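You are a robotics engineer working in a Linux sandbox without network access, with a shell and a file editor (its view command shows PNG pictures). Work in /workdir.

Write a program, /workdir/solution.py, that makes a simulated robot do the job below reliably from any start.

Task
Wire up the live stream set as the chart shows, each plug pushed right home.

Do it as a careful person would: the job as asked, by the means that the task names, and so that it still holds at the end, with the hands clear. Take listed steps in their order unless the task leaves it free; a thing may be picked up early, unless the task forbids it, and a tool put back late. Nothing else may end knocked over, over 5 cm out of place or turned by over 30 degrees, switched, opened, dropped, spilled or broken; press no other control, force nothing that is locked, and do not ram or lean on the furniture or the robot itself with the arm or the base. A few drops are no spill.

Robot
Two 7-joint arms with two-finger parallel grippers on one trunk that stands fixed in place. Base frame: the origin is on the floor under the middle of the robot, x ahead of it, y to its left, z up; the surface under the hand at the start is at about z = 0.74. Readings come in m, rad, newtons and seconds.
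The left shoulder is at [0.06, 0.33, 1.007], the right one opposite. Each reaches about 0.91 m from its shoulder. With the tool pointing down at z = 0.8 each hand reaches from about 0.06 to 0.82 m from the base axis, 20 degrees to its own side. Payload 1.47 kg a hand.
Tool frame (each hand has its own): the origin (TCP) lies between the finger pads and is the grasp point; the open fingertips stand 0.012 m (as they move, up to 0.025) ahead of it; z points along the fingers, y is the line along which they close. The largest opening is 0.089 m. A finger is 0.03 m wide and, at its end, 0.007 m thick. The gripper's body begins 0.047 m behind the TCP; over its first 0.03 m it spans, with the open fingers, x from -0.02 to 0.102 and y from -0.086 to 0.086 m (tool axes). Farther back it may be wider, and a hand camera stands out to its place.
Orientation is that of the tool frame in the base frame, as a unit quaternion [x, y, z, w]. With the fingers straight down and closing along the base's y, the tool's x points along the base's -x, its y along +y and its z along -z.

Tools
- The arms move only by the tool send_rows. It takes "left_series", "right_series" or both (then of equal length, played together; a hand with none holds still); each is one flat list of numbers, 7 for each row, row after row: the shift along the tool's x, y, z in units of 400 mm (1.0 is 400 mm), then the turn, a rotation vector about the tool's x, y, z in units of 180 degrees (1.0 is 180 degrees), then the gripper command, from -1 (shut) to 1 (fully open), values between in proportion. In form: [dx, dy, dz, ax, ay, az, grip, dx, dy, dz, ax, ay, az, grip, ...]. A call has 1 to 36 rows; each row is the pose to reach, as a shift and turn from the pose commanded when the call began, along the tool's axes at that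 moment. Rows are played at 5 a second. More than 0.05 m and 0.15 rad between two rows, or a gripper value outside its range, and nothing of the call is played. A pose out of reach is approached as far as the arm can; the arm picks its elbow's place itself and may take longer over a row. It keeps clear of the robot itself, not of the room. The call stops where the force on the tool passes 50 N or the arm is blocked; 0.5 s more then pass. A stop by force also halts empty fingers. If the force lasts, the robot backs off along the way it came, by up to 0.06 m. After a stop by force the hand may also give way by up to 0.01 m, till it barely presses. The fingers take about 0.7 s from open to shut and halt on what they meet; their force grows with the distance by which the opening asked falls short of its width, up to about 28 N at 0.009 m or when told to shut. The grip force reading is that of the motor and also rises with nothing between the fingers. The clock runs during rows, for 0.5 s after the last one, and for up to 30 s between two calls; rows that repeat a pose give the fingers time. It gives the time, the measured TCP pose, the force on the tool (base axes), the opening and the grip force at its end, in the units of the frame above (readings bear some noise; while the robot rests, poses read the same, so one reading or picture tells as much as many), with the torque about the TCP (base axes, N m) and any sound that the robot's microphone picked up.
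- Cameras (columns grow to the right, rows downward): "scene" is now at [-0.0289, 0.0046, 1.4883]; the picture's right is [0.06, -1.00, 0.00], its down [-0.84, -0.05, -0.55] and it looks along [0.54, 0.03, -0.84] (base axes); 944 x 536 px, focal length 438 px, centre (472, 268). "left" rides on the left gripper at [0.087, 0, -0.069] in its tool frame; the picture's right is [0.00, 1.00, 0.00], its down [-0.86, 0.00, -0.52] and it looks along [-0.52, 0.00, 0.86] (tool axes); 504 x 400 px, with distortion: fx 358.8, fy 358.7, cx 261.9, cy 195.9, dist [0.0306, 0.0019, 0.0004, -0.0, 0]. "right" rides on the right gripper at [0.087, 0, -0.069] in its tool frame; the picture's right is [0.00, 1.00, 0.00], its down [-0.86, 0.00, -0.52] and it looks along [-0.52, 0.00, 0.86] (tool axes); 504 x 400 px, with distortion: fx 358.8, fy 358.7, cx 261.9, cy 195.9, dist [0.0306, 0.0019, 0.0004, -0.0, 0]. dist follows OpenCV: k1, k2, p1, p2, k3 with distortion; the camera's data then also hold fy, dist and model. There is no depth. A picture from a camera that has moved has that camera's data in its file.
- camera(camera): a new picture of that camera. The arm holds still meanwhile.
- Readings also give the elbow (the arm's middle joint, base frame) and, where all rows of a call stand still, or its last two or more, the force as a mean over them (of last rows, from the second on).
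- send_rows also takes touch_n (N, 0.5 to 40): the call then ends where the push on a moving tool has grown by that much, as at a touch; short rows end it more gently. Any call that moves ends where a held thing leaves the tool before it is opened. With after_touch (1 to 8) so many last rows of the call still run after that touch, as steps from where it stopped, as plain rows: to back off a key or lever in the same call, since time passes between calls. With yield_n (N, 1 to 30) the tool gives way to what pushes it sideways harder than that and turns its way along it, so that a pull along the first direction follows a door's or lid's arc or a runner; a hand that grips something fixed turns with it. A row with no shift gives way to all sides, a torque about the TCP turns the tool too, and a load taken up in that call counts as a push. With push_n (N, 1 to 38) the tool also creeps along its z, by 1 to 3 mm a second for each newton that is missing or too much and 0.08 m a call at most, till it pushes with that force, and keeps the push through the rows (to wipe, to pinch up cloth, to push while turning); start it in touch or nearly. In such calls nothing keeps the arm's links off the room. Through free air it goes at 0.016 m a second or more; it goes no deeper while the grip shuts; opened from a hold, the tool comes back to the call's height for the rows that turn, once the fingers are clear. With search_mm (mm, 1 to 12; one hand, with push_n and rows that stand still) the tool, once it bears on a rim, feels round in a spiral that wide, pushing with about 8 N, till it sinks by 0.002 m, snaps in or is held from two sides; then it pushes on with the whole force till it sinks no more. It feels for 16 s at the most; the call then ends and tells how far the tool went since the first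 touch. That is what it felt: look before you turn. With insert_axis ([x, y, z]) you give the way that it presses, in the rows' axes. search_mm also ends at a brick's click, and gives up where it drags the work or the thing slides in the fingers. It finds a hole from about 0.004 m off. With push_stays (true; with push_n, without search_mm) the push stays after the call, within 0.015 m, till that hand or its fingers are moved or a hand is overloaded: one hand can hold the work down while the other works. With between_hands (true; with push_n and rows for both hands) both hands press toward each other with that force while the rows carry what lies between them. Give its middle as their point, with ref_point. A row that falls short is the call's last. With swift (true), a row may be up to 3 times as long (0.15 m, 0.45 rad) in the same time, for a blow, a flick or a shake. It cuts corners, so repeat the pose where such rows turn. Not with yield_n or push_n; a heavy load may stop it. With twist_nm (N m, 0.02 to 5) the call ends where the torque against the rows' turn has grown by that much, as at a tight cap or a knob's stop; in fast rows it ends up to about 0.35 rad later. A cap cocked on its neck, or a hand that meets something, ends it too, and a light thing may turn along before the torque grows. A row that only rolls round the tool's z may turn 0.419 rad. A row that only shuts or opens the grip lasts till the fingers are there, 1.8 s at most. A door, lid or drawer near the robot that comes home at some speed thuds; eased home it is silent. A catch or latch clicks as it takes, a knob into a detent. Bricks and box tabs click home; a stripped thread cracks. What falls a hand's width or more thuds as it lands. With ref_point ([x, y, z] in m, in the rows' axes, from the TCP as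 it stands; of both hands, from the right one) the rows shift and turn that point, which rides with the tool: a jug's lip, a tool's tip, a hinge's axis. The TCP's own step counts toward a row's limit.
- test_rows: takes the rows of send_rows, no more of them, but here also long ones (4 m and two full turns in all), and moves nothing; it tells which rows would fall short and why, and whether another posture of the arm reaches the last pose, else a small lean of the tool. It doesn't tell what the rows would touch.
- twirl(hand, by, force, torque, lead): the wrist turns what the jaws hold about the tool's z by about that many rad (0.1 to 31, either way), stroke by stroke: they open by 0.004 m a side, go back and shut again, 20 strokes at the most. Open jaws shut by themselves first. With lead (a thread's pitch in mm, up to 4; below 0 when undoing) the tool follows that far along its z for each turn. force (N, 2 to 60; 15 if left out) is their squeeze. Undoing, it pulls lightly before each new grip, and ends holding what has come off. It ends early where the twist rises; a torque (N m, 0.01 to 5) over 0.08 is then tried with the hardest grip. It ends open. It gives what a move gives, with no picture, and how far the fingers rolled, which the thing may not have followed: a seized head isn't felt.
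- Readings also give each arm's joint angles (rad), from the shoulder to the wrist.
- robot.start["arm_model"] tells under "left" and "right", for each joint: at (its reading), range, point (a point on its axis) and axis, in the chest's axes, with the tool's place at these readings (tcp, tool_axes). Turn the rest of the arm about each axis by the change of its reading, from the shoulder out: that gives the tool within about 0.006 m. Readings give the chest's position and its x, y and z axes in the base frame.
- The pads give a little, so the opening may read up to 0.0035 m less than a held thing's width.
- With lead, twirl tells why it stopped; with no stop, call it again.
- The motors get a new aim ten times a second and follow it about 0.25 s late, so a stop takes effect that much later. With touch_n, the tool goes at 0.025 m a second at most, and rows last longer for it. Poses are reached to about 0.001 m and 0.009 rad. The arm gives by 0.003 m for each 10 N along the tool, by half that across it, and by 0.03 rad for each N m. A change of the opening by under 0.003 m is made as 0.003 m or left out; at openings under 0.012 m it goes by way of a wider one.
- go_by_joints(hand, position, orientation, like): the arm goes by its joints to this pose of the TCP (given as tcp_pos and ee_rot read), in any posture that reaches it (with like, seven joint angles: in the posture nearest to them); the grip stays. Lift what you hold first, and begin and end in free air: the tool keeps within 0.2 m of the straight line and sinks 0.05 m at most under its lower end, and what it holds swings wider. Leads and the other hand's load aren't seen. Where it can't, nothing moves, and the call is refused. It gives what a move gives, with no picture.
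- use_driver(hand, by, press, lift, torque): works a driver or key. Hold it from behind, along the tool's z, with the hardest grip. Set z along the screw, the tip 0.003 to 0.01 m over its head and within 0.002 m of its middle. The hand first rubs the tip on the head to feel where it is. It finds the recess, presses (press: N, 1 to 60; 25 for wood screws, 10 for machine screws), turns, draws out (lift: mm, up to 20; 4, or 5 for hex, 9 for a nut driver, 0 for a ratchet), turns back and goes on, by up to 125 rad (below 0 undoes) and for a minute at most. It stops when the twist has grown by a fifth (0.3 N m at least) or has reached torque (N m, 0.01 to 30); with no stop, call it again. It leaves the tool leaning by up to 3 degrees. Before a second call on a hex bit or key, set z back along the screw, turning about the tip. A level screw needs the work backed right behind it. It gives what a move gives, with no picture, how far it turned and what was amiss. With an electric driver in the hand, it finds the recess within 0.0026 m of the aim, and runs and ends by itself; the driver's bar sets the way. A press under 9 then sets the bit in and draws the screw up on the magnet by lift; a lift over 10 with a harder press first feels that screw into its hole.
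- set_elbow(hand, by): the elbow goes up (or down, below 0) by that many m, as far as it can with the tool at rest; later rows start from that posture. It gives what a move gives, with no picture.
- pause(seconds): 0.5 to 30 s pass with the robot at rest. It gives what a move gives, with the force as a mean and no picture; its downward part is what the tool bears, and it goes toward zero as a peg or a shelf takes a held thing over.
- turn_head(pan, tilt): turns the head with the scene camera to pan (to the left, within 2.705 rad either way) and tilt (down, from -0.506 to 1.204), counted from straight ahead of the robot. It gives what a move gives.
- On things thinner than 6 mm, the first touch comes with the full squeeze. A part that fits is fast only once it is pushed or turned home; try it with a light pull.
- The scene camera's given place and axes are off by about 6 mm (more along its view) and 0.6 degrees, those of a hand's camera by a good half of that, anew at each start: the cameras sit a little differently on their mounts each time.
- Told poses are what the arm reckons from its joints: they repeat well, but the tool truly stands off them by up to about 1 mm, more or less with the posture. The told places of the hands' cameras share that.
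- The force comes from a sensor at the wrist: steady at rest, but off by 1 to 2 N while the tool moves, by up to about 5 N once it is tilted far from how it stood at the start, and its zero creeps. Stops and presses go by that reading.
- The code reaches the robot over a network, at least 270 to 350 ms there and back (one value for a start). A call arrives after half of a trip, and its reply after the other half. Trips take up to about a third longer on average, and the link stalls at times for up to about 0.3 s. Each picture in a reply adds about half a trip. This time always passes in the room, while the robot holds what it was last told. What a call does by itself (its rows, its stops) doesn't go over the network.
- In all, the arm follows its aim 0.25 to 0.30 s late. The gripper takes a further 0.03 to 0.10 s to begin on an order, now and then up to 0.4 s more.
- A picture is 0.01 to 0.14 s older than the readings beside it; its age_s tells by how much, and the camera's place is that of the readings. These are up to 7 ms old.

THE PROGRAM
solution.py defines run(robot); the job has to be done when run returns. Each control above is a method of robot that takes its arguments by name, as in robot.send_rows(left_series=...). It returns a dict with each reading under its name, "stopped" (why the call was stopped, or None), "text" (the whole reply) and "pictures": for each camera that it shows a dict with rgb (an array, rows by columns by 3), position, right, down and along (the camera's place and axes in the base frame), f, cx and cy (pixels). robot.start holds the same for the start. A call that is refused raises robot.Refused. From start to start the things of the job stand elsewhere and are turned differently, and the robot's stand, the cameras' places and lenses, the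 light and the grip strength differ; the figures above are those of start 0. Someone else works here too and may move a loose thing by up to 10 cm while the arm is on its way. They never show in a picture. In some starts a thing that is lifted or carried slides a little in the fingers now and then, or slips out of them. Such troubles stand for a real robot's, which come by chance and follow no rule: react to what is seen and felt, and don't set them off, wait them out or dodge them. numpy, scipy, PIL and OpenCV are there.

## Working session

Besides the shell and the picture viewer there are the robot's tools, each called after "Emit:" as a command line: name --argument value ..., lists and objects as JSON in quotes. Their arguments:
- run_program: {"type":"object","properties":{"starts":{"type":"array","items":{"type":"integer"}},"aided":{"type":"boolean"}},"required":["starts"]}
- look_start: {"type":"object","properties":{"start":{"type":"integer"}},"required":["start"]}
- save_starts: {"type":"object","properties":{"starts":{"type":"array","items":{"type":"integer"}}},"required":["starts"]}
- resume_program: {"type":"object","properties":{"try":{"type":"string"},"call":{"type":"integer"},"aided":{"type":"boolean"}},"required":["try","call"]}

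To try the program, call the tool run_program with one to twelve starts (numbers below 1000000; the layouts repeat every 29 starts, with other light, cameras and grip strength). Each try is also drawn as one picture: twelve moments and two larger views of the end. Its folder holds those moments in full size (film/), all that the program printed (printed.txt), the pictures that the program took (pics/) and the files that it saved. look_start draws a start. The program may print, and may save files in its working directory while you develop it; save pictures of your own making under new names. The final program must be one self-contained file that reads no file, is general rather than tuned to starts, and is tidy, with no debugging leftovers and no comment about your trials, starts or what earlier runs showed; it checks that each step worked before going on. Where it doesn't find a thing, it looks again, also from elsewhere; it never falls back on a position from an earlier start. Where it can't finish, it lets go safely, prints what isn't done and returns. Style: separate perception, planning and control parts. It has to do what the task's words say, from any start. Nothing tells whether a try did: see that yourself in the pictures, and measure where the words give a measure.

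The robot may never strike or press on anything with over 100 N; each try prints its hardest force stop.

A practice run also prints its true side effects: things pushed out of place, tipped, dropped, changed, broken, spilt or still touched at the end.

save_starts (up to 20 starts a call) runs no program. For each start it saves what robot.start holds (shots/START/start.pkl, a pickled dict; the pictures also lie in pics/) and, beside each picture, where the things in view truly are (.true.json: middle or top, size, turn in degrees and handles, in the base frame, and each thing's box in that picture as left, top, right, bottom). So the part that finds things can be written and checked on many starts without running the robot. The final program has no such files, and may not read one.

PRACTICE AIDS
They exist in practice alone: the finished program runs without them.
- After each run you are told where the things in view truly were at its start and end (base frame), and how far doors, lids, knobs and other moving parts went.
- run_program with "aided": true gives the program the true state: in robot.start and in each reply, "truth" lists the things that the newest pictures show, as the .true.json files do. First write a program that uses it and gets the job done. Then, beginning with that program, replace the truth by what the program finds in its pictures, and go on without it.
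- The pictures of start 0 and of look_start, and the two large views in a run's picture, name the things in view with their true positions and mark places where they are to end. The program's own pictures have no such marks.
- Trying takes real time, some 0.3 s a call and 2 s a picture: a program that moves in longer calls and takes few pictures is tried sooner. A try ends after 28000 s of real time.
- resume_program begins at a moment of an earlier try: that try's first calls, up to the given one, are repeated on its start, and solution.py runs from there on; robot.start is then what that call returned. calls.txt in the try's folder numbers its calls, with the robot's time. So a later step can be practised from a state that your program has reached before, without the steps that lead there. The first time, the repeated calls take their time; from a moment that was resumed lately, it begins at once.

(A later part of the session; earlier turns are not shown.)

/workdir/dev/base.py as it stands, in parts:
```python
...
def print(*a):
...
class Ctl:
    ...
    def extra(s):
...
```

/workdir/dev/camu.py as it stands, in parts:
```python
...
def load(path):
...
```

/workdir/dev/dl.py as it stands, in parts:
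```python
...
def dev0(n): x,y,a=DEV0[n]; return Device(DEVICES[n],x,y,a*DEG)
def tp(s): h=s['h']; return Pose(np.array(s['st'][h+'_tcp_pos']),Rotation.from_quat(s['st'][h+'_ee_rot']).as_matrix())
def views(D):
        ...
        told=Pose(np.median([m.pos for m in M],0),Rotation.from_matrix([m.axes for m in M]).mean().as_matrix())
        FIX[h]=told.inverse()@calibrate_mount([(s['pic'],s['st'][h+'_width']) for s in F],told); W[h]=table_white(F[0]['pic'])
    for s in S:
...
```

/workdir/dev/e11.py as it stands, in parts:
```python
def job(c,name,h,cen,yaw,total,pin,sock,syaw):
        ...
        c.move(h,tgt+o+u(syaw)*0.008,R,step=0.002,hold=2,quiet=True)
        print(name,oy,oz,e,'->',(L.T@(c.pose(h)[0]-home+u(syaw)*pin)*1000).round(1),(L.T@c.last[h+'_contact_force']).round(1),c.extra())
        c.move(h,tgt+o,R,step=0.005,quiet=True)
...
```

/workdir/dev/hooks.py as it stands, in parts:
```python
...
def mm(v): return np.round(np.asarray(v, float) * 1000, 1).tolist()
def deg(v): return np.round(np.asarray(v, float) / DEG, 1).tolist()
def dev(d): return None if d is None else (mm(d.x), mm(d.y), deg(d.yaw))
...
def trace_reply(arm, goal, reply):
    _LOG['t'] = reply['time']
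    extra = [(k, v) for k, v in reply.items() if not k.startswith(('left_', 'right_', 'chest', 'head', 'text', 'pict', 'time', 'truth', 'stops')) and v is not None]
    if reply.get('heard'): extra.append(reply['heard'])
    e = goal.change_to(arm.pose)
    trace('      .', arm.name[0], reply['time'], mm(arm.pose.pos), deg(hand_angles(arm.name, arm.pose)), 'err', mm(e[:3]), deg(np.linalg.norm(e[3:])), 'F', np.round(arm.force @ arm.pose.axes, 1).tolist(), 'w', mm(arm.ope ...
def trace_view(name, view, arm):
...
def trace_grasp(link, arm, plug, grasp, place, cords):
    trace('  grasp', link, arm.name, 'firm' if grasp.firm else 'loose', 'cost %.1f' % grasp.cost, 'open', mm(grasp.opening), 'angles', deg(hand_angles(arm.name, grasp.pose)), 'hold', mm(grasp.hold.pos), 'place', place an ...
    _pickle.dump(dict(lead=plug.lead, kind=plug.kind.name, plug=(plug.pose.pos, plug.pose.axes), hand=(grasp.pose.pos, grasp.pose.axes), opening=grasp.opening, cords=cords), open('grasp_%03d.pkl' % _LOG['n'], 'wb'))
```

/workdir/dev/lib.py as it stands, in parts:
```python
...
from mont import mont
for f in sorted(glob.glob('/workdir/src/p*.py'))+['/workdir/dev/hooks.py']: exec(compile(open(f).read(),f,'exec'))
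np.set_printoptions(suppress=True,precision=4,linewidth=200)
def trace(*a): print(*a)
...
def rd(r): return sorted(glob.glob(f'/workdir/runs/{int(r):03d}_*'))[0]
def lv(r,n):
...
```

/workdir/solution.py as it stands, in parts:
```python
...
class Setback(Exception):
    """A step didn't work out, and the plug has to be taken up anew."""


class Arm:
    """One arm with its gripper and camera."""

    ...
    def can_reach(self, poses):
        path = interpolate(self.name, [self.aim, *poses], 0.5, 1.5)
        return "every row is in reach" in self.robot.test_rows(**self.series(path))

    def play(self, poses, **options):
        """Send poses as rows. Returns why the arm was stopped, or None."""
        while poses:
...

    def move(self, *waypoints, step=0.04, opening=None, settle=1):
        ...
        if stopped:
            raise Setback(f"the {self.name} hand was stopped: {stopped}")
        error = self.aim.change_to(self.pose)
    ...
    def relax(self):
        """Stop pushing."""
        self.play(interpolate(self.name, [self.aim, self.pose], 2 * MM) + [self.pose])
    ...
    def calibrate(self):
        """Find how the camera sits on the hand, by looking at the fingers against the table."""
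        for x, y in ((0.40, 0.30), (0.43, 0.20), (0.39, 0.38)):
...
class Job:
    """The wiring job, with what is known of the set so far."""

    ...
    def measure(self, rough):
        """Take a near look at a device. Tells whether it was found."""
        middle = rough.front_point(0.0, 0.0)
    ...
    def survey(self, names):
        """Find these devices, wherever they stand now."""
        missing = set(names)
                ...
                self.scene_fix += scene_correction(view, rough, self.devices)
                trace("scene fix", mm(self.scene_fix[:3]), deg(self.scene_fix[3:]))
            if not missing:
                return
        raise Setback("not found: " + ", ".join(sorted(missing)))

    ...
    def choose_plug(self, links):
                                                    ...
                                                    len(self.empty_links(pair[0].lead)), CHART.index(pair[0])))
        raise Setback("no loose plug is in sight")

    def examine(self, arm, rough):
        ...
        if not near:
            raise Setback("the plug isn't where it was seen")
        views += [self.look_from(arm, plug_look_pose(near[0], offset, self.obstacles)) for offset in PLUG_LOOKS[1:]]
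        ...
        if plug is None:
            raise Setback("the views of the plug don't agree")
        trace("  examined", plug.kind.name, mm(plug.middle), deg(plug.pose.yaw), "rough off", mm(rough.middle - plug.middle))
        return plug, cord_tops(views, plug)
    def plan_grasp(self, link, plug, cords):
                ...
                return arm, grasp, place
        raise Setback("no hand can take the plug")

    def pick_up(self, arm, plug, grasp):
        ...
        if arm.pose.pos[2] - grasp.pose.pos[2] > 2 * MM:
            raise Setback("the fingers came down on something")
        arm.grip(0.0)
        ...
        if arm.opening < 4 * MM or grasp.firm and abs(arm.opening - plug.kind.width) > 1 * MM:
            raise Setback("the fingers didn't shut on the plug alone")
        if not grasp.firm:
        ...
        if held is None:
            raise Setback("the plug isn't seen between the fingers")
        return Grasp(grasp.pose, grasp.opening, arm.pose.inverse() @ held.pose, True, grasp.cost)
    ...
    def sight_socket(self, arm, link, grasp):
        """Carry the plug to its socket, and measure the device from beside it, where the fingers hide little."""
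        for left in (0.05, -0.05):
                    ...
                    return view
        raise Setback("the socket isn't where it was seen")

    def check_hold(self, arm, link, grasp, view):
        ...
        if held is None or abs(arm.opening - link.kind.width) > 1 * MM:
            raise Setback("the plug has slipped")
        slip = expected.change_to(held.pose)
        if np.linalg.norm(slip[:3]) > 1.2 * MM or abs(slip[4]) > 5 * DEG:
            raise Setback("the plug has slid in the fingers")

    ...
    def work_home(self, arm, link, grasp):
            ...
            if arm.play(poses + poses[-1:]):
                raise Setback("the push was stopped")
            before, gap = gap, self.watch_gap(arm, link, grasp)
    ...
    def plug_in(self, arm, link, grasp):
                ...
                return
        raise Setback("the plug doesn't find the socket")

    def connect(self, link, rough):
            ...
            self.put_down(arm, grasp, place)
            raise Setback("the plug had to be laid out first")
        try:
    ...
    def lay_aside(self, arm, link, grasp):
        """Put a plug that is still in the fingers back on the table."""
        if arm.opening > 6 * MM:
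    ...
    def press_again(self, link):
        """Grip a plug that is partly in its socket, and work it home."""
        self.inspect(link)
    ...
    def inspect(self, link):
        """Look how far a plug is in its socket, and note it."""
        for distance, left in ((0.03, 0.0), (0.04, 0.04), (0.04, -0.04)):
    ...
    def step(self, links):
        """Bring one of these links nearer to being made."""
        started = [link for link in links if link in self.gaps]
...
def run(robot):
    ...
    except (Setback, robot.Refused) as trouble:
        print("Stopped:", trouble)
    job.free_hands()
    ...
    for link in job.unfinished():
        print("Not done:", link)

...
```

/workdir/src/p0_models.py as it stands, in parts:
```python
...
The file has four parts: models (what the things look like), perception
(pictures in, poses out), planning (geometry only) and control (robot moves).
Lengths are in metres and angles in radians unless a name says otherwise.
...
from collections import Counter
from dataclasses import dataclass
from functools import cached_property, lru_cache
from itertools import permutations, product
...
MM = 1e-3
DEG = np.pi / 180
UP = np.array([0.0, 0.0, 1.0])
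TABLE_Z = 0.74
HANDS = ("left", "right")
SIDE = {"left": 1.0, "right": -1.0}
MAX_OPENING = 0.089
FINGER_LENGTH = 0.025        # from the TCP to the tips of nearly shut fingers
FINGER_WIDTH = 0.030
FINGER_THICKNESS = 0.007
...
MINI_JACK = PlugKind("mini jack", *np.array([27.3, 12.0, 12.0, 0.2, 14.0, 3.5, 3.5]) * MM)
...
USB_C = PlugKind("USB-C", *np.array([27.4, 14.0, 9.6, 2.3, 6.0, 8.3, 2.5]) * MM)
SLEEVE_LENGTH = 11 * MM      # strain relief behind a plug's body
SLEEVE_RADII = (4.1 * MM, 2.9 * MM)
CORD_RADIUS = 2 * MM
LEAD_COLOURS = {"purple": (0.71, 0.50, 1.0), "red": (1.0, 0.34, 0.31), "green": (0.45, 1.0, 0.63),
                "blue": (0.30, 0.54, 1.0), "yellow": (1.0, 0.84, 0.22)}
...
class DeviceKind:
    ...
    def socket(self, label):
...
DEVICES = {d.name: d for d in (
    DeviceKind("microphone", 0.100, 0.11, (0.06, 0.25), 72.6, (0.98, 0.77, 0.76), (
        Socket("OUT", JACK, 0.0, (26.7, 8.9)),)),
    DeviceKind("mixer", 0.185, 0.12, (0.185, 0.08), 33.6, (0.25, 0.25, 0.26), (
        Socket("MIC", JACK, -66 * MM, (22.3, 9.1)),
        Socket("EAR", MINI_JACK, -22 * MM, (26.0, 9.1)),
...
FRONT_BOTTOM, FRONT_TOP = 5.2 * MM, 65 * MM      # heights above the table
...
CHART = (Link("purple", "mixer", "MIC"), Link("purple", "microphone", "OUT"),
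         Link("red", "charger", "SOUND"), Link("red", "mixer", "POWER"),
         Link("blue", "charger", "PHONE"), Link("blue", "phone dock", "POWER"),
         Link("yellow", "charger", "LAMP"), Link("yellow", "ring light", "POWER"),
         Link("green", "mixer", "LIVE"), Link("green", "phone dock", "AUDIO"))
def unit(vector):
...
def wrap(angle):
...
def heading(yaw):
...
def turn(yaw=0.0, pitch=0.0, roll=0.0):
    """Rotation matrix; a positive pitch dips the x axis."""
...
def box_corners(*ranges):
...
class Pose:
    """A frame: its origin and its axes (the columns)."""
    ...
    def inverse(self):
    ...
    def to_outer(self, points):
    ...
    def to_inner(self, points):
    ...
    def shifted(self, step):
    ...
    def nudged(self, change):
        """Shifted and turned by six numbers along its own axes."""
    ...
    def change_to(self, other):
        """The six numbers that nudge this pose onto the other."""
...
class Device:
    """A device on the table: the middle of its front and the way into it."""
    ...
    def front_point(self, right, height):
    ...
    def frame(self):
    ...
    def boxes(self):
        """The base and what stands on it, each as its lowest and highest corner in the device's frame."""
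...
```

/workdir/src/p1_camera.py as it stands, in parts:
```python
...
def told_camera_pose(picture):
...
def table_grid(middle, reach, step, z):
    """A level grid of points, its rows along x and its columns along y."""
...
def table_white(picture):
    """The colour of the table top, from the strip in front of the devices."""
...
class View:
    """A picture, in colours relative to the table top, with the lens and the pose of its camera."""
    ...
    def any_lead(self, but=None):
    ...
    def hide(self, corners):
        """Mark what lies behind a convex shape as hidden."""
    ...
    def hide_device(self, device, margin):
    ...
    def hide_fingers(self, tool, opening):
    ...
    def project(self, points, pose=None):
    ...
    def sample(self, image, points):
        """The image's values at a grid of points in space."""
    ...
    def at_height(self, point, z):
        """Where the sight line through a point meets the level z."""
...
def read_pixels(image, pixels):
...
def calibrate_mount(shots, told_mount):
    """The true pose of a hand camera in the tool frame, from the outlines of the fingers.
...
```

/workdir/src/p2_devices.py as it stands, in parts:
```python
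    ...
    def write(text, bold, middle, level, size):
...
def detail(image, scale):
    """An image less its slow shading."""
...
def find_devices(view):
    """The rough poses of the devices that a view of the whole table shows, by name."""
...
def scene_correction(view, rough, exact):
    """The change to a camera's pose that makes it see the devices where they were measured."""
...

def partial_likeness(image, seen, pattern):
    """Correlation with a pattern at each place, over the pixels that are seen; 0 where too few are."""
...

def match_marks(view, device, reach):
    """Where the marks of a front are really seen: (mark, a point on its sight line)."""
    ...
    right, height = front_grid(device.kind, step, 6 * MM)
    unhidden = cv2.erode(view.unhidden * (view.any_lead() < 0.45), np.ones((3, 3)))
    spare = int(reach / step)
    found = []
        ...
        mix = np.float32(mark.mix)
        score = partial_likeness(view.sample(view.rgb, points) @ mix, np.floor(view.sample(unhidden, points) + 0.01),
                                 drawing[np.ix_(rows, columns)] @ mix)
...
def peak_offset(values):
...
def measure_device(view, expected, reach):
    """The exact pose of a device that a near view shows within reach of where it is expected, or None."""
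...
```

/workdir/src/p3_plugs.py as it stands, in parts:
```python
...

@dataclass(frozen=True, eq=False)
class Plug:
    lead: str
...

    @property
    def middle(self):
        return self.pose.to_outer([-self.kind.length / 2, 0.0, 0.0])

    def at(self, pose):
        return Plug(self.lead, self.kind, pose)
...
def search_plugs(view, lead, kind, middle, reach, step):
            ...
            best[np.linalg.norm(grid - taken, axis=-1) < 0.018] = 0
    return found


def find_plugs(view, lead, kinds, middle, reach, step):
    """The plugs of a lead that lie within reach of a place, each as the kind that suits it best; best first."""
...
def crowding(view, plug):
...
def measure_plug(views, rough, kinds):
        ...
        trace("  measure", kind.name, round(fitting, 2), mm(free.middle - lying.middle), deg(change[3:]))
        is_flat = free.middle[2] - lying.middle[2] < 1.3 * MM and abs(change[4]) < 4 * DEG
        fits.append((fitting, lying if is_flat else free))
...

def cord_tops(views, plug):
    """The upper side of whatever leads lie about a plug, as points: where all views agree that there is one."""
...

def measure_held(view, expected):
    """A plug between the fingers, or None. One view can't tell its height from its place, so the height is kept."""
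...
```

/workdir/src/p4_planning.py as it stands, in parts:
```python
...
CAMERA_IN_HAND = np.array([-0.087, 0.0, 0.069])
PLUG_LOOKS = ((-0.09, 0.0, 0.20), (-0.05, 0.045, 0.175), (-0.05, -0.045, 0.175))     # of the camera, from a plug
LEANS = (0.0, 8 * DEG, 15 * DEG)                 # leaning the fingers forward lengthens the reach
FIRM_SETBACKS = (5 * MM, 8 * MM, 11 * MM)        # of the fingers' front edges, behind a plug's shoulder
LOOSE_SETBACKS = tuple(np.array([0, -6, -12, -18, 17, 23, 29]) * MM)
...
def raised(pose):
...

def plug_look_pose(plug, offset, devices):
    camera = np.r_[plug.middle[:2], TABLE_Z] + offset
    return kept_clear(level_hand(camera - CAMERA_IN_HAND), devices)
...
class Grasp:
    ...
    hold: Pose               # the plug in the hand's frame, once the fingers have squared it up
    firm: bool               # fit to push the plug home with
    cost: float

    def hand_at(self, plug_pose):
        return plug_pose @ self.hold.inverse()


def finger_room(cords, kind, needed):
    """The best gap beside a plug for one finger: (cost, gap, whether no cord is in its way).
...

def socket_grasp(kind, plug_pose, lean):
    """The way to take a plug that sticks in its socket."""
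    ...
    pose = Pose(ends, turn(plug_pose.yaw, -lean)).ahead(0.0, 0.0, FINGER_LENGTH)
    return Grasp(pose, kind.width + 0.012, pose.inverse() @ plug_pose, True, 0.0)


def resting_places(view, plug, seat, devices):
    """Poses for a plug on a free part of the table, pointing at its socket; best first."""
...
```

```bash
cd /workdir/runs/016_start0 && n=$(grep -n 'NEXT blue lead to charger' log.txt | head -1 | cut -d: -f1); sed -n "$((n+12)),$((n+52))p" log.txt | grep -v 'view\|held' | cut -c1-135; grep -m1 -o "stopped in row.*" log.txt; cat > /tmp/p.py <<'E'
import pickle,glob
for f in sorted(glob.glob('/workdir/runs/013_start0/state_*.pkl'))[:30]:
    s=pickle.load(open(f,'rb'))
    if s['stopped']: print(s['stopped']); break
E
python3 /tmp/p.py; cd ..; ls -l --time-style=full-iso 009_*/snap_001* 009_*/log.txt | cut -c25-
```

```text
      . r 452.0 [409.2, -72.0, 766.2] [-8.9, -0.1, 0.1] err [-0.3, -0.2, -0.3] 0.2 F [0.1, -0.3, 1.0] w 27.5 
      . r 453.8 [409.1, -72.1, 766.3] [-8.9, -0.1, 0.1] err [-0.4, -0.3, -0.2] 0.2 F [-0.0, -0.6, 1.0] w 18.0 
  width 18.0 of 18.0 z -0.2
      . r 458.1 [535.8, -107.3, 847.0] [-8.7, 1.6, 0.3] err [-0.4, -0.0, -0.0] 0.4 F [0.2, -0.1, 0.2] w 18.0 
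  sight (591.2, -65.7, -9.0) (590.1, -65.7, -9.3)
      . r 461.5 [556.7, -60.1, 794.5] [-8.7, 1.6, -0.2] err [0.1, -0.1, -0.1] 0.3 F [0.6, -0.6, 0.5] w 18.0 
      . r 463.8 [562.9, -61.0, 795.1] [-8.7, 1.5, -0.2] err [-7.7, 0.1, 0.3] 0.3 F [-0.5, -0.2, 2.1] w 18.0 [('stopped', "stopped in ro
  touch [0.0, 0.0] depth 0.4 at [-7.6, -0.0, 0.6]
      . r 465.3 [557.1, -60.3, 794.9] [-8.6, 2.1, 0.3] err [0.5, -0.2, -1.2] 0.6 F [0.0, -0.3, 0.1] w 18.0 
      . r 467.7 [564.6, -61.6, 794.8] [-8.7, 1.6, 0.3] err [-5.9, -0.3, -1.5] 0.3 F [1.2, 0.5, -0.8] w 18.0 [('stopped', "stopped in ro
  touch [0.0, 1.5] depth 2.1 at [-5.9, -0.2, 0.2]
      . r 469.1 [556.5, -59.5, 794.1] [-8.7, 1.5, -0.2] err [-0.3, 0.5, 1.0] 0.3 F [0.4, -0.4, 0.0] w 18.0 
      . r 471.2 [563.1, -60.6, 794.6] [-8.7, 1.2, -0.2] err [-7.6, 0.5, 1.3] 0.4 F [0.2, -0.1, 2.3] w 18.0 [('stopped', "stopped in row
  touch [0.0, -1.5] depth 0.6 at [-7.4, 0.4, 0.1]
      . r 472.7 [556.5, -58.3, 793.7] [-8.9, 2.2, 0.2] err [-0.4, 0.2, -0.9] 0.6 F [0.1, -0.1, 0.0] w 18.0 
      . r 475.0 [563.1, -60.3, 793.5] [-8.9, 2.1, 0.1] err [-7.6, -0.7, -1.3] 0.5 F [0.2, -0.5, 0.2] w 18.0 [('stopped', "stopped in ro
  touch [1.5, 0.0] depth 0.2 at [-7.8, 0.7, -1.2]
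      . r 476.5 [556.3, -61.0, 794.5] [-8.9, 1.6, 0.1] err [-0.2, 0.5, -0.1] 0.2 F [0.2, -0.3, 0.3] w 18.0 
      . r 478.9 [565.3, -62.0, 794.9] [-8.9, 1.6, 0.2] err [-5.2, 1.0, 0.2] 0.3 F [2.2, 1.0, -0.2] w 18.0 [('stopped', "stopped in row 
  touch [-1.5, 0.0] depth 2.8 at [-5.2, -0.6, 0.3]
  gap fit 0.51 [-5.3, -0.4, -0.1] [0.2, -0.6, 0.1]
  watch 2 (591.3, -65.6, -9.3) felt 6.3 seen 5.3 snap False
      . r 486.9 [564.9, -62.1, 795.0] [-8.6, 1.7, 0.1] err [-1.9, -0.1, 0.0] 0.4 F [-2.4, 2.0, -1.2] w 18.0 
  gap fit 0.51 [-5.6, -0.6, -0.0] [0.0, -0.3, 0.3]
  watch 2 (590.8, -65.7, -9.3) felt 6.2 seen 5.6 snap False
stopped in row 10 (left hand): the force on the tool changed by as much as was asked; the commanded pose now lies on the row's line, as far along as the tool got"), ("left joints allow a
    489 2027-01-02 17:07:27.855173892 +0000 009_start0/log.txt
 605490 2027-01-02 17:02:44.739161951 +0000 009_start0/snap_001_left_fing.pkl
    507 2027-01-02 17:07:34.156468794 +0000 009_start29/log.txt
 605490 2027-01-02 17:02:44.395780372 +0000 009_start29/snap_001_left_fing.pkl
    570 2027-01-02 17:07:35.848631925 +0000 009_start58/log.txt
 605490 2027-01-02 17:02:45.111161966 +0000 009_start58/snap_001_left_fing.pkl
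    519 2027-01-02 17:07:57.815175156 +0000 009_start87/log.txt
 605490 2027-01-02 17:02:44.659925880 +0000 009_start87/snap_001_left_fing.pkl
```

```bash
cd /workdir && python3 - <<'E'
p='src/p0_models.py'; s=open(p).read()
s=s.replace("CORD_RADIUS = 2 * MM\n","CORD_WIDTH, CORD_LENGTH = 4 * MM, 0.38\n")
open(p,'w').write(s)

p='src/p2_devices.py'; s=open(p).read()
a=s.index("def partial_likeness"); b=s.index("def match_marks")
s=s[:a]+'''def partial_likeness(image, seen, pattern, known):
    """Correlation with a pattern at each place, over the pixels that both show; 0 where too few do."""
    image, pattern = image - image.mean(), pattern - pattern[known > 0].mean()

    def total(values, weights):
        return cv2.matchTemplate(values * seen, weights * known, cv2.TM_CCORR)
    count = total(1, 1) + 1e-6
    image_mean, pattern_mean = total(image, 1) / count, total(1, pattern) / count
    image_power = total(image ** 2, 1) / count - image_mean ** 2
    pattern_power = total(1, pattern ** 2) / count - pattern_mean ** 2
    product = total(image, pattern) / count - image_mean * pattern_mean
    enough = (count > 0.35 * known.sum()) & (pattern_power > 0.5 * pattern[known > 0].var())
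    return enough * product / np.sqrt(np.maximum(image_power * pattern_power, 1e-14))


def best_shift(score, least):
    """How far (across, down) from the middle of a map its peak is, or None if that is weak or at the rim."""
    row, column = np.unravel_index(score.argmax(), score.shape)
    rows, columns = score.shape
    if score[row, column] < least or not (0 < row < rows - 1 and 0 < column < columns - 1):
        return None
    return np.array([column - columns // 2 + peak_offset(score[row, column - 1:column + 2]),
                     row - rows // 2 + peak_offset(score[row - 1:row + 2, column])])


def bare(view, points):
    """1 at the points that neither a finger nor a lead hides, else 0."""
    unhidden = cv2.erode(view.unhidden * (view.any_lead() < 0.45), np.ones((3, 3)))
    return np.floor(view.sample(unhidden, points) + 0.01)


'''+s[b:]
s=s.replace("    unhidden = cv2.erode(view.unhidden * (view.any_lead() < 0.45), np.ones((3, 3)))\n    spare","    spare")
a=s.index("        score = partial_likeness(view.sample(view.rgb"); b=s.index("    return found\n\n\ndef peak_offset")
s=s[:a]+'''        pattern = drawing[np.ix_(rows, columns)] @ mix
        shift = best_shift(partial_likeness(view.sample(view.rgb, points) @ mix, bare(view, points),
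                                            pattern, np.ones_like(pattern)), 0.6)
        if shift is not None:
            found.append((mark, device.front_point(*(mark.place + shift * step * [1, -1]))))
'''+s[b:]
s=s.rstrip('\n')+'''


def front_creep(before, now, device, label):
    """How far a socket has moved over the table between two near views, or None if that can't be seen."""
    step, spare, offset = 0.5 * MM, 24, device.kind.socket(label).offset
    half = device.kind.width / 2 + 2 * MM
    columns = np.arange(max(-half, offset - 0.06) / step - spare, min(half, offset + 0.06) / step + spare)
    rows = np.arange(FRONT_TOP / step + spare, -spare, -1)
    points = device.front_point(*np.meshgrid(columns * step, rows * step))
    inner = points[spare:-spare, spare:-spare]
    known = cv2.erode(bare(before, inner), np.ones((5, 5)))
    if known.mean() < 0.05:
        return None
    score = partial_likeness(now.sample(detail(now.grey, 6), points), cv2.erode(bare(now, points), np.ones((5, 5))),
                             before.sample(detail(before.grey, 6), inner), known)
    shift = best_shift(score, 0.5)
    trace("  creep", round(float(score.max()), 2), round(float(known.mean()), 2))
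    if shift is None:
        return None
    middle = inner[known > 0].mean(axis=0)
    seen = middle + step * (shift[0] * heading(device.yaw - np.pi / 2) - shift[1] * UP)
    return now.at_height(seen, middle[2]) - middle


def has_moved(before, now, device):
    """Whether two views from the same place differ over much of a device."""
    (low, high), (tower_low, tower_high) = device.boxes()
    points = device.frame.to_outer(np.vstack([box_corners(*np.linspace(low, high, 7).T),
                                              box_corners(*np.linspace(tower_low, tower_high, 4).T)]))
    change = abs(cv2.GaussianBlur(now.rgb - before.rgb, (0, 0), 2.5)).max(axis=2)
    share = np.mean(read_pixels(change, now.project(points)) > 0.15)
    trace("  changed", device.kind.name, round(share, 2))
    return share > 0.15


'''
open(p,'w').write(s)

p='src/p3_plugs.py'; s=open(p).read()
s=s.replace("is_flat = free.middle[2] - lying.middle[2] < 1.3 * MM and abs(change[4]) < 4 * DEG","is_flat = free.middle[2] - lying.middle[2] < 2.2 * MM and abs(change[4]) < 5.5 * DEG")
s=s.replace('''    def at(self, pose):''','''    @property
    def tail(self):
        return self.pose.to_outer([-self.kind.length - SLEEVE_LENGTH, 0.0, 0.0])

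    def at(self, pose):''')
a=s.index("def cord_tops"); b=s.index("def measure_held")
s=s[:a]+'''def lead_votes(view, plug):
    """For each lead, 1 where a view shows it, -1 where it plainly isn't, and 0 where it may be hidden.

    The plug itself doesn't count as a part of its lead.
    """
    own = np.zeros(view.grey.shape, np.uint8)
    for corners, radius in plug_parts(plug.kind):
        outline = cv2.convexHull(view.project(plug.pose.to_outer(corners)).round().astype(np.int32))
        cv2.fillConvexPoly(own, outline, 1)
        cv2.polylines(own, [outline], True, 1, thickness=7 + int(4 * radius / MM))
    empty = (view.any_lead() < 0.45) & (own == 0)
    return {lead: (np.float32((cover > 0.45) & ((own == 0) | (lead != plug.lead))) - empty) * view.unhidden
            for lead, cover in view.cover.items()}


def cord_tops(views, plug, reach):
    """For each lead, points on the upper side of its cord about a plug: where the views agree that it is."""
    votes = [lead_votes(view, plug) for view in views]
    grid = table_grid(plug.middle, (reach, reach), 1 * MM, TABLE_Z)
    heights = {lead: np.zeros(grid.shape[:2]) for lead in LEAD_COLOURS}
    for height in np.arange(2, 40, 2.5) * MM:
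        pixels = [np.clip(view.project(grid + height * UP), -9, 9999).astype(np.float32) for view in views]
        for lead in LEAD_COLOURS:
            cast = np.array([cv2.remap(vote[lead], at, None, cv2.INTER_LINEAR) for vote, at in zip(votes, pixels)])
            agreed = (cast.min(axis=0) > -0.5) & ((cast > 0.5).sum(axis=0) >= (1 if height < 3 * MM else 2))
            heights[lead][agreed] = height
    return {lead: (grid + top[..., None] * UP)[top > 0] for lead, top in heights.items()}


def follow_cord(plug, tops):
    """Poses along a plug's own cord, each pointing toward the plug, for as far as the cord is seen."""
    place, way, poses, lost = plug.tail, -heading(plug.pose.yaw), [], 0
    while lost < 3 and len(poses) < 12:
        ahead = place + 9 * MM * way
        near = tops[np.linalg.norm((tops - ahead)[:, :2], axis=1) < 7 * MM]
        lost = 0 if len(near) > 15 else lost + 1
        if not lost:
            ahead = near.mean(axis=0)
            way = unit(way + unit((ahead - place) * [1, 1, 0]))
            poses.append(Pose(np.r_[ahead[:2], TABLE_Z], turn(np.arctan2(-way[1], -way[0]))))
        place = ahead
    return poses


'''+s[b:]
open(p,'w').write(s)

p='src/p4_planning.py'; s=open(p).read()
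s=s.replace("PLUG_LOOKS = ((-0.09, 0.0, 0.20), (-0.05, 0.045, 0.175), (-0.05, -0.045, 0.175)) ","PLUG_LOOKS = ((-0.125, 0.0, 0.19), (-0.055, 0.045, 0.18), (-0.055, -0.045, 0.18))")
s=s.replace('''def plug_look_pose(plug, offset, devices):
    camera = np.r_[plug.middle[:2], TABLE_Z] + offset''','''def plug_look_pose(place, offset, devices):
    camera = np.r_[place[:2], TABLE_Z] + offset''')
s=s.replace('''@dataclass(frozen=True, eq=False)
class Grasp:''','''def cord_course(first, second):
    """About where the cord comes to lie between two plugs: a curve that leaves both straight back."""
    share = np.linspace(0, 1, 40)[:, None]
    for pull in np.arange(0.02, 0.3, 0.01):
        a, b, c, d = first.tail, first.tail - pull * first.pose.axes[:, 0], second.tail - pull * second.pose.axes[:, 0], second.tail
        course = (1 - share) ** 3 * a + 3 * share * (1 - share) * ((1 - share) * b + share * c) + share ** 3 * d
        if np.linalg.norm(np.diff(course, axis=0), axis=1).sum() > CORD_LENGTH:
            break
    return course


def burying(first, second, loose):
    """About how many loose plugs of other leads the cord between two plugs would come to cover."""
    course = cord_course(first, second)
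    distances = [np.linalg.norm((course - plug.middle)[:, :2], axis=1).min() for plug in loose if plug.lead != first.lead]
    return float(np.exp(-(np.array(distances) / 0.028) ** 2).sum())


@dataclass(frozen=True, eq=False)
class Grasp:''')
a=s.index("def finger_room"); b=s.index("def socket_grasp")
s=s[:a]+'''def finger_room(cords, width, needed):
    """The best gap for one finger beside a thing: (cost, gap, whether no cord is in its way).

    The cords are points seen from the middle of the fingers' ends, with y toward this finger.
    """
    along, out, height = abs(cords[:, 0]), cords[:, 1] - width / 2, cords[:, 2]

    def in_the_way(gap):
        at_end = (along < FINGER_WIDTH / 2 + 1.5 * MM) & (out < gap + FINGER_THICKNESS + 1.5 * MM) & (height > -1.5 * MM)
        at_joint = (along < 9 * MM) & (out < gap + 16 * MM) & (height > 10 * MM)
        return int(np.sum((at_end | at_joint) & (out > -width / 2)))
    options = [(in_the_way(needed + spare * MM), needed + spare * MM, cost)
               for spare, cost in ((5, 0.0), (3.5, 0.3), (2.5, 0.8), (1.7, 1.5))]
    return min((cost + 0.5 * blocked, gap, blocked < 5) for blocked, gap, cost in options)


def pinch(ends, width, skew, cords, lead):
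    """How the fingers fit about a piece of a lead: (the hand's pose, its opening, a cost, whether they are free)."""
    own = ends.to_inner(cords[lead])
    local = np.vstack([own[abs(own[:, 1]) > width / 2 + 3 * MM],
                       *(ends.to_inner(points) for other, points in cords.items() if other != lead)])
    needed = FINGER_WIDTH / 2 * np.tan(abs(skew)) + width / 2 * (1 / np.cos(skew) - 1)
    (left_cost, left, left_free), (right_cost, right, right_free) = (
        finger_room(local * [1, side, 1], width, needed) for side in (1, -1))
    pose = ends.ahead(0.0, (left - right) / 2, FINGER_LENGTH)
    return pose, width + left + right, left_cost + right_cost, left_free and right_free


def body_grasps(plug, cords, lean):
    """All ways to take a plug by its body."""
    pitch = -np.arcsin(plug.pose.axes[2, 0])
    for skew, setback, lift in product(SKEWS, FIRM_SETBACKS + LOOSE_SETBACKS, (1.5 * MM, 4.8 * MM)):
        behind = setback + FINGER_WIDTH / 2
        spot = plug.pose.to_outer([-behind, 0.0, 0.0])
        height = max(TABLE_Z + lift + np.sin(lean) * FINGER_WIDTH / 2, plug.middle[2] - 6.5 * MM)
        ends = Pose(np.r_[spot[:2], height], turn(plug.pose.yaw + skew, -lean))
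        pose, opening, cost, free = pinch(ends, plug.kind.width, skew, cords, plug.lead)
        hold = ends.ahead(0.0, 0.0, FINGER_LENGTH).inverse() @ Pose(spot, turn(ends.yaw, pitch)).ahead(behind)
        cost += abs(skew) / (8 * DEG) + abs(setback - FIRM_SETBACKS[0]) / (4 * MM) + lift / (1.5 * MM)
        firm = free and setback in FIRM_SETBACKS and abs(pitch) < 12 * DEG
        yield Grasp(pose, opening, hold, cost, free, firm)


def cord_grasps(plug, cords):
    """All ways to take a plug by its cord."""
    for piece in follow_cord(plug, cords[plug.lead])[1:]:
        pose, opening, cost, free = pinch(piece.ahead(0.0, 0.0, 0.5 * MM), CORD_WIDTH + 3 * MM, 0.0, cords, plug.lead)
        cost += np.linalg.norm(piece.pos - plug.middle) / (6 * MM)
        yield Grasp(pose, opening, pose.inverse() @ plug.pose, cost, free, False)


def shortlist(grasps, devices):
    """The best of some grasps for each turn of the wrist, as far as they keep off the devices; best first."""
    chosen = []
    for grasp in sorted(grasps, key=lambda grasp: (not grasp.free, grasp.cost)):
        if (all(abs(wrap(grasp.pose.yaw - other.pose.yaw)) > 8 * DEG for other in chosen)
                and clearance(grasp.pose, grasp.opening, devices) > 3 * MM):
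            chosen.append(grasp)
    return chosen


def firm_grasps(plug, cords, devices, lean):
    return shortlist((grasp for grasp in body_grasps(plug, cords, lean) if grasp.firm), devices)


def loose_grasps(plug, cords, devices):
    """Ways to take a plug that will do to move it, with the hand either way round."""
    grasps = [*body_grasps(plug, cords, 0.0), *cord_grasps(plug, cords)]
    about = Pose(np.zeros(3), turn(np.pi))
    grasps += [replace(grasp, pose=grasp.pose @ about, hold=about @ grasp.hold, cost=grasp.cost + 4) for grasp in grasps]
    return shortlist((replace(grasp, firm=False) for grasp in grasps), devices)


'''+s[b:]
s=s.replace('''    firm: bool               # fit to push the plug home with
    cost: float
''','''    cost: float
    free: bool               # no other cord is in the fingers' way
    firm: bool               # fit to push the plug home with
''').replace("pose.inverse() @ plug_pose, True, 0.0)","pose.inverse() @ plug_pose, 0.0, True, True)")
s=s.replace("FIRM_SETBACKS = (","SKEWS = np.array([0, 10, -10, 20, -20, 30, -30]) * DEG      # of the fingers, against a plug\nFIRM_SETBACKS = (")
a=s.index("def resting_places")
s=s[:a]+'''def resting_places(view, plug, grasp, seat, devices):
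    """Poses for a held plug on a free part of the table, pointing at its socket; best first."""
    hand = grasp.hold.inverse().pos
    room = np.vstack([table_grid(middle, reach, 2 * MM, 0.0)
                      for middle, reach in (((-0.015, 0.0), (0.033, 0.028)), (hand, (0.02, 0.028)))])
    others, places = view.any_lead(but=plug.lead), []
    for ahead, left in product(np.arange(0.04, 0.23, 0.02), np.arange(-0.10, 0.101, 0.02)):
        spot = seat.ahead(-plug.kind.pin_length - ahead, left).pos
        pose = Pose(np.r_[spot[:2], TABLE_Z + plug.kind.height / 2], seat.axes)
        points = pose.to_outer(room)
        if min(device.distance(points) for device in devices) > 0.015:
            taken = np.mean([view.sample(others, points + height * UP) > 0.25 for height in (0.0, 0.02)])
            places.append((np.hypot(ahead - 0.07, left) + 5 * taken, pose))
    return [pose for _, pose in sorted(places, key=lambda place: place[0])]


def stroke(kind, start, load, advance, swings):
    """Poses of a plug that is pushed on while it is rocked, which eases it in before its device slides away.

    The push builds up at once by the load, and goes on evenly by the advance.
    """
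    rocking = np.array([0.195, 0.0, 0.0] if kind.is_round else [0.0, 0.06, 0.0])
    pivot, rows = 3.5 * MM, 8 * swings
    return [start.ahead(pivot + load * min(row / 3, 1.0) + advance * row / rows)
            .nudged(np.r_[0.0, 0.0, 0.0, rocking * np.sin(row * np.pi / 4)]).ahead(-pivot)
            for row in range(1, rows + 1)]


def rocked_poses(kind, plug_pose):
    """The farthest poses that pushing a plug home calls for."""
    return stroke(kind, plug_pose.ahead(8 * MM), 0.0, 0.0, 1)[1::4]


'''
open(p,'w').write(s)
p='src/p0_models.py'; s=open(p).read()
s=s.replace("import dataclass\n","import dataclass, replace\n")
open(p,'w').write(s)
p='dev/hooks.py'; s=open(p).read()
s=s.replace("'left_', 'right_', 'chest'","'left', 'right', 'chest'").replace("    if reply.get('heard'): extra.append(reply['heard'])\n","    extra += [(k, v) for k, v in reply.items() if 'reach' in k]\n").replace("str(extra)[:200]","str(extra)[:130]")
s=s.replace("'firm' if grasp.firm else 'loose'","'firm' if grasp.firm else 'LOOSE' if grasp.free else 'BLOCKED'").replace("cords=cords)","cords=np.vstack(list(cords.values())))")
open(p,'w').write(s)
E
cat > src/p5_control.py <<'E'
# =============================================================================
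# Control
# =============================================================================

TOOL_IN_HAND = Pose(np.zeros(3), np.diag([-1.0, 1.0, -1.0]))
ROW_UNITS = np.array([0.4] * 3 + [np.pi] * 3)
MAX_ROWS = 36
ARM_STIFFNESS = 3 / MM       # newtons for each metre that the hand is aimed past an obstacle
PUSH_FORCE, MAX_PUSH_FORCE = 11.0, 24.0
HOME_GAP = 0.7 * MM
MAX_SETBACKS = 7             # for one plug


class Setback(Exception):
    """A step didn't work out, and the plug has to be taken up anew."""


class Arm:
    """One arm with its gripper and camera."""

    def __init__(self, robot, name):
        self.robot, self.name = robot, name
        self.read(robot.start)
        self.aim, self.asked_opening = self.pose, MAX_OPENING
        self.camera_fix = Pose(np.zeros(3), np.eye(3))
        self.white = None
        self.snapped = False

    def read(self, reply):
        axes = Rotation.from_quat(reply[self.name + "_ee_rot"]).as_matrix()
        self.pose = Pose(np.array(reply[self.name + "_tcp_pos"]), axes) @ TOOL_IN_HAND
        self.force = np.array(reply[self.name + "_contact_force"])
        self.opening = reply[self.name + "_width"]

    def series(self, poses):
        start, grip = self.aim @ TOOL_IN_HAND, 2 * self.asked_opening / MAX_OPENING - 1
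        rows = [np.r_[start.change_to(pose @ TOOL_IN_HAND) / ROW_UNITS, grip] for pose in poses]
        return {self.name + "_series": np.concatenate(rows).tolist()}

    def can_reach(self, poses):
        path = interpolate(self.name, [self.aim, *poses], 0.5, 1.5)
        return "every row is in reach" in self.robot.test_rows(**self.series(path))

    def play(self, poses, **options):
        """Send poses as rows. Returns why the arm was stopped, or None."""
        while poses:
            within = [np.linalg.norm(self.aim.change_to(pose)[3:]) < 2.6 for pose in poses[:MAX_ROWS]]
            count = (within + [False]).index(False)
            reply = self.robot.send_rows(**self.series(poses[:count]), **options)
            self.read(reply)
            self.snapped |= "snap" in str(reply.get("heard"))
            trace_reply(self, poses[count - 1], reply)
            if reply["stopped"]:
                self.aim = self.pose
                return reply["stopped"]
            self.aim, poses = poses[count - 1], poses[count:]
        return None

    def move(self, *waypoints, step=0.04, opening=None, settle=1):
        """Go through waypoints in free air. The next move is reckoned from where this one really ends."""
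        if opening is not None:
            self.asked_opening = opening
        path = interpolate(self.name, [self.aim, *waypoints], step)
        stopped = self.play(path + path[-1:] * settle)
        if stopped:
            raise Setback(f"the {self.name} hand was stopped: {stopped}")
        if np.linalg.norm(self.pose.pos - self.aim.pos) < 5 * MM:
            self.aim = self.pose

    def feel_through(self, *waypoints, force, step=4 * MM):
        """Go slowly through waypoints, until the hand meets that force. Tells whether it did."""
        return self.play(interpolate(self.name, [self.aim, *waypoints], step), touch_n=force) is not None

    def grip(self, opening):
        self.asked_opening = opening
        self.play([self.aim] * 3)

    def relax(self):
        """Stop pushing."""
        if np.linalg.norm(self.force) > 3:
            self.play(interpolate(self.name, [self.aim, self.pose], 3 * MM))

    def picture(self):
        return self.robot.camera(camera=self.name)["pictures"][self.name]

    def look(self):
        picture = self.picture()
        view = View(picture, told_camera_pose(picture) @ self.camera_fix, self.white)
        view.hide_fingers(self.pose @ TOOL_IN_HAND, self.opening)
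        trace_view(self.name, view, self)
        return view

    def calibrate(self):
        """Find how the camera sits on the hand, by looking at the fingers against the table."""
        for x, y in ((0.40, 0.30), (0.43, 0.20), (0.39, 0.38)):
            shots = []
            for opening in (MAX_OPENING, 0.04):
                self.move(level_hand([x, y * SIDE[self.name], 0.83]), opening=opening, settle=4)
                shots.append((self.picture(), self.opening))
            self.white = table_white(shots[0][0])
            told = (self.pose @ TOOL_IN_HAND).inverse() @ told_camera_pose(shots[-1][0])
            mount = calibrate_mount(shots, told)
            trace("calibrate", self.name, mount and mm(mount.pos - told.pos), self.white)
            if mount is not None:
                self.camera_fix = told.inverse() @ mount
                return


class Job:
    """The wiring job, with what is known of the set so far."""

    def __init__(self, robot):
        self.robot = robot
        self.arms = {name: Arm(robot, name) for name in HANDS}
        self.devices = {}
        self.gaps = {}               # for each plug that is in its socket, how far it is from home
        self.setbacks = Counter()
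        self.doubts = []             # plugs at which something went wrong
        self.scene_fix = np.zeros(6)
        self.scene = None

    @property
    def obstacles(self):
        return list(self.devices.values())

    def seat(self, link):
        return self.devices[link.device].seat(link.label)

    def seated(self, link):
        return Plug(link.lead, link.kind, self.seat(link))

    def empty_links(self, lead):
        return [link for link in CHART if link.lead == lead and link not in self.gaps]

    def unfinished(self):
        return [link for link in CHART if self.gaps.get(link, np.inf) >= HOME_GAP]

    # ---- Getting about

    def park(self, arm):
        goal = parking_pose(arm.name)
        if np.linalg.norm(arm.pose.pos - goal.pos) > 0.02:
            arm.move(*route(arm.name, arm.aim, goal, self.obstacles), opening=MAX_OPENING, settle=0)

    def travel(self, arm, goal, *beyond, **options):
        self.park(self.arms["left" if arm.name == "right" else "right"])
        arm.move(*route(arm.name, arm.aim, goal, self.obstacles), *beyond, **options)

    def let_go(self, arm):
        arm.relax()
        arm.grip(min(max(arm.opening + 0.012, 0.02), MAX_OPENING))
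        arm.move(raised(arm.aim), step=0.02, settle=0)

    def withdraw(self, arm):
        """Leave the wiring slowly, and shed a cord that is felt to hang on the fingers."""
        start = arm.aim
        for twist in (0.0, 0.7, 1.4):
            turned = kept_clear(Pose(start.pos, turn(start.yaw + twist * SIDE[arm.name])), self.obstacles)
            arm.move(turned, opening=MAX_OPENING, settle=4)
            if not arm.feel_through(turned.shifted([min(0.36 - turned.pos[0], 0.0), 0.0, 0.15]), force=4, step=0.02):
                return
            arm.move(turned, opening=0.04)

    # ---- Looking round

    def look_from(self, arm, pose):
        self.travel(arm, pose, opening=MAX_OPENING)
        return arm.look()

    def look_at_scene(self):
        for arm in self.arms.values():
            self.park(arm)
        picture = self.robot.camera(camera="scene")["pictures"]["scene"]
        self.scene = View(picture, told_camera_pose(picture).nudged(self.scene_fix), table_white(picture))
        trace_view("scene", self.scene, None)

    def overviews(self):
        """Views of the table: first the head's of all of it, then the hands' piece by piece."""
        yield self.scene
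        for y in (0.40, 0.14, -0.14, -0.40):
            yield self.look_from(self.arms[hand_for((0.0, y))], level_hand([0.40, y, 0.97]))

    def measure(self, rough):
        """Take a near look at a device. Tells whether it was found."""
        middle = rough.front_point(0.0, 0.0)
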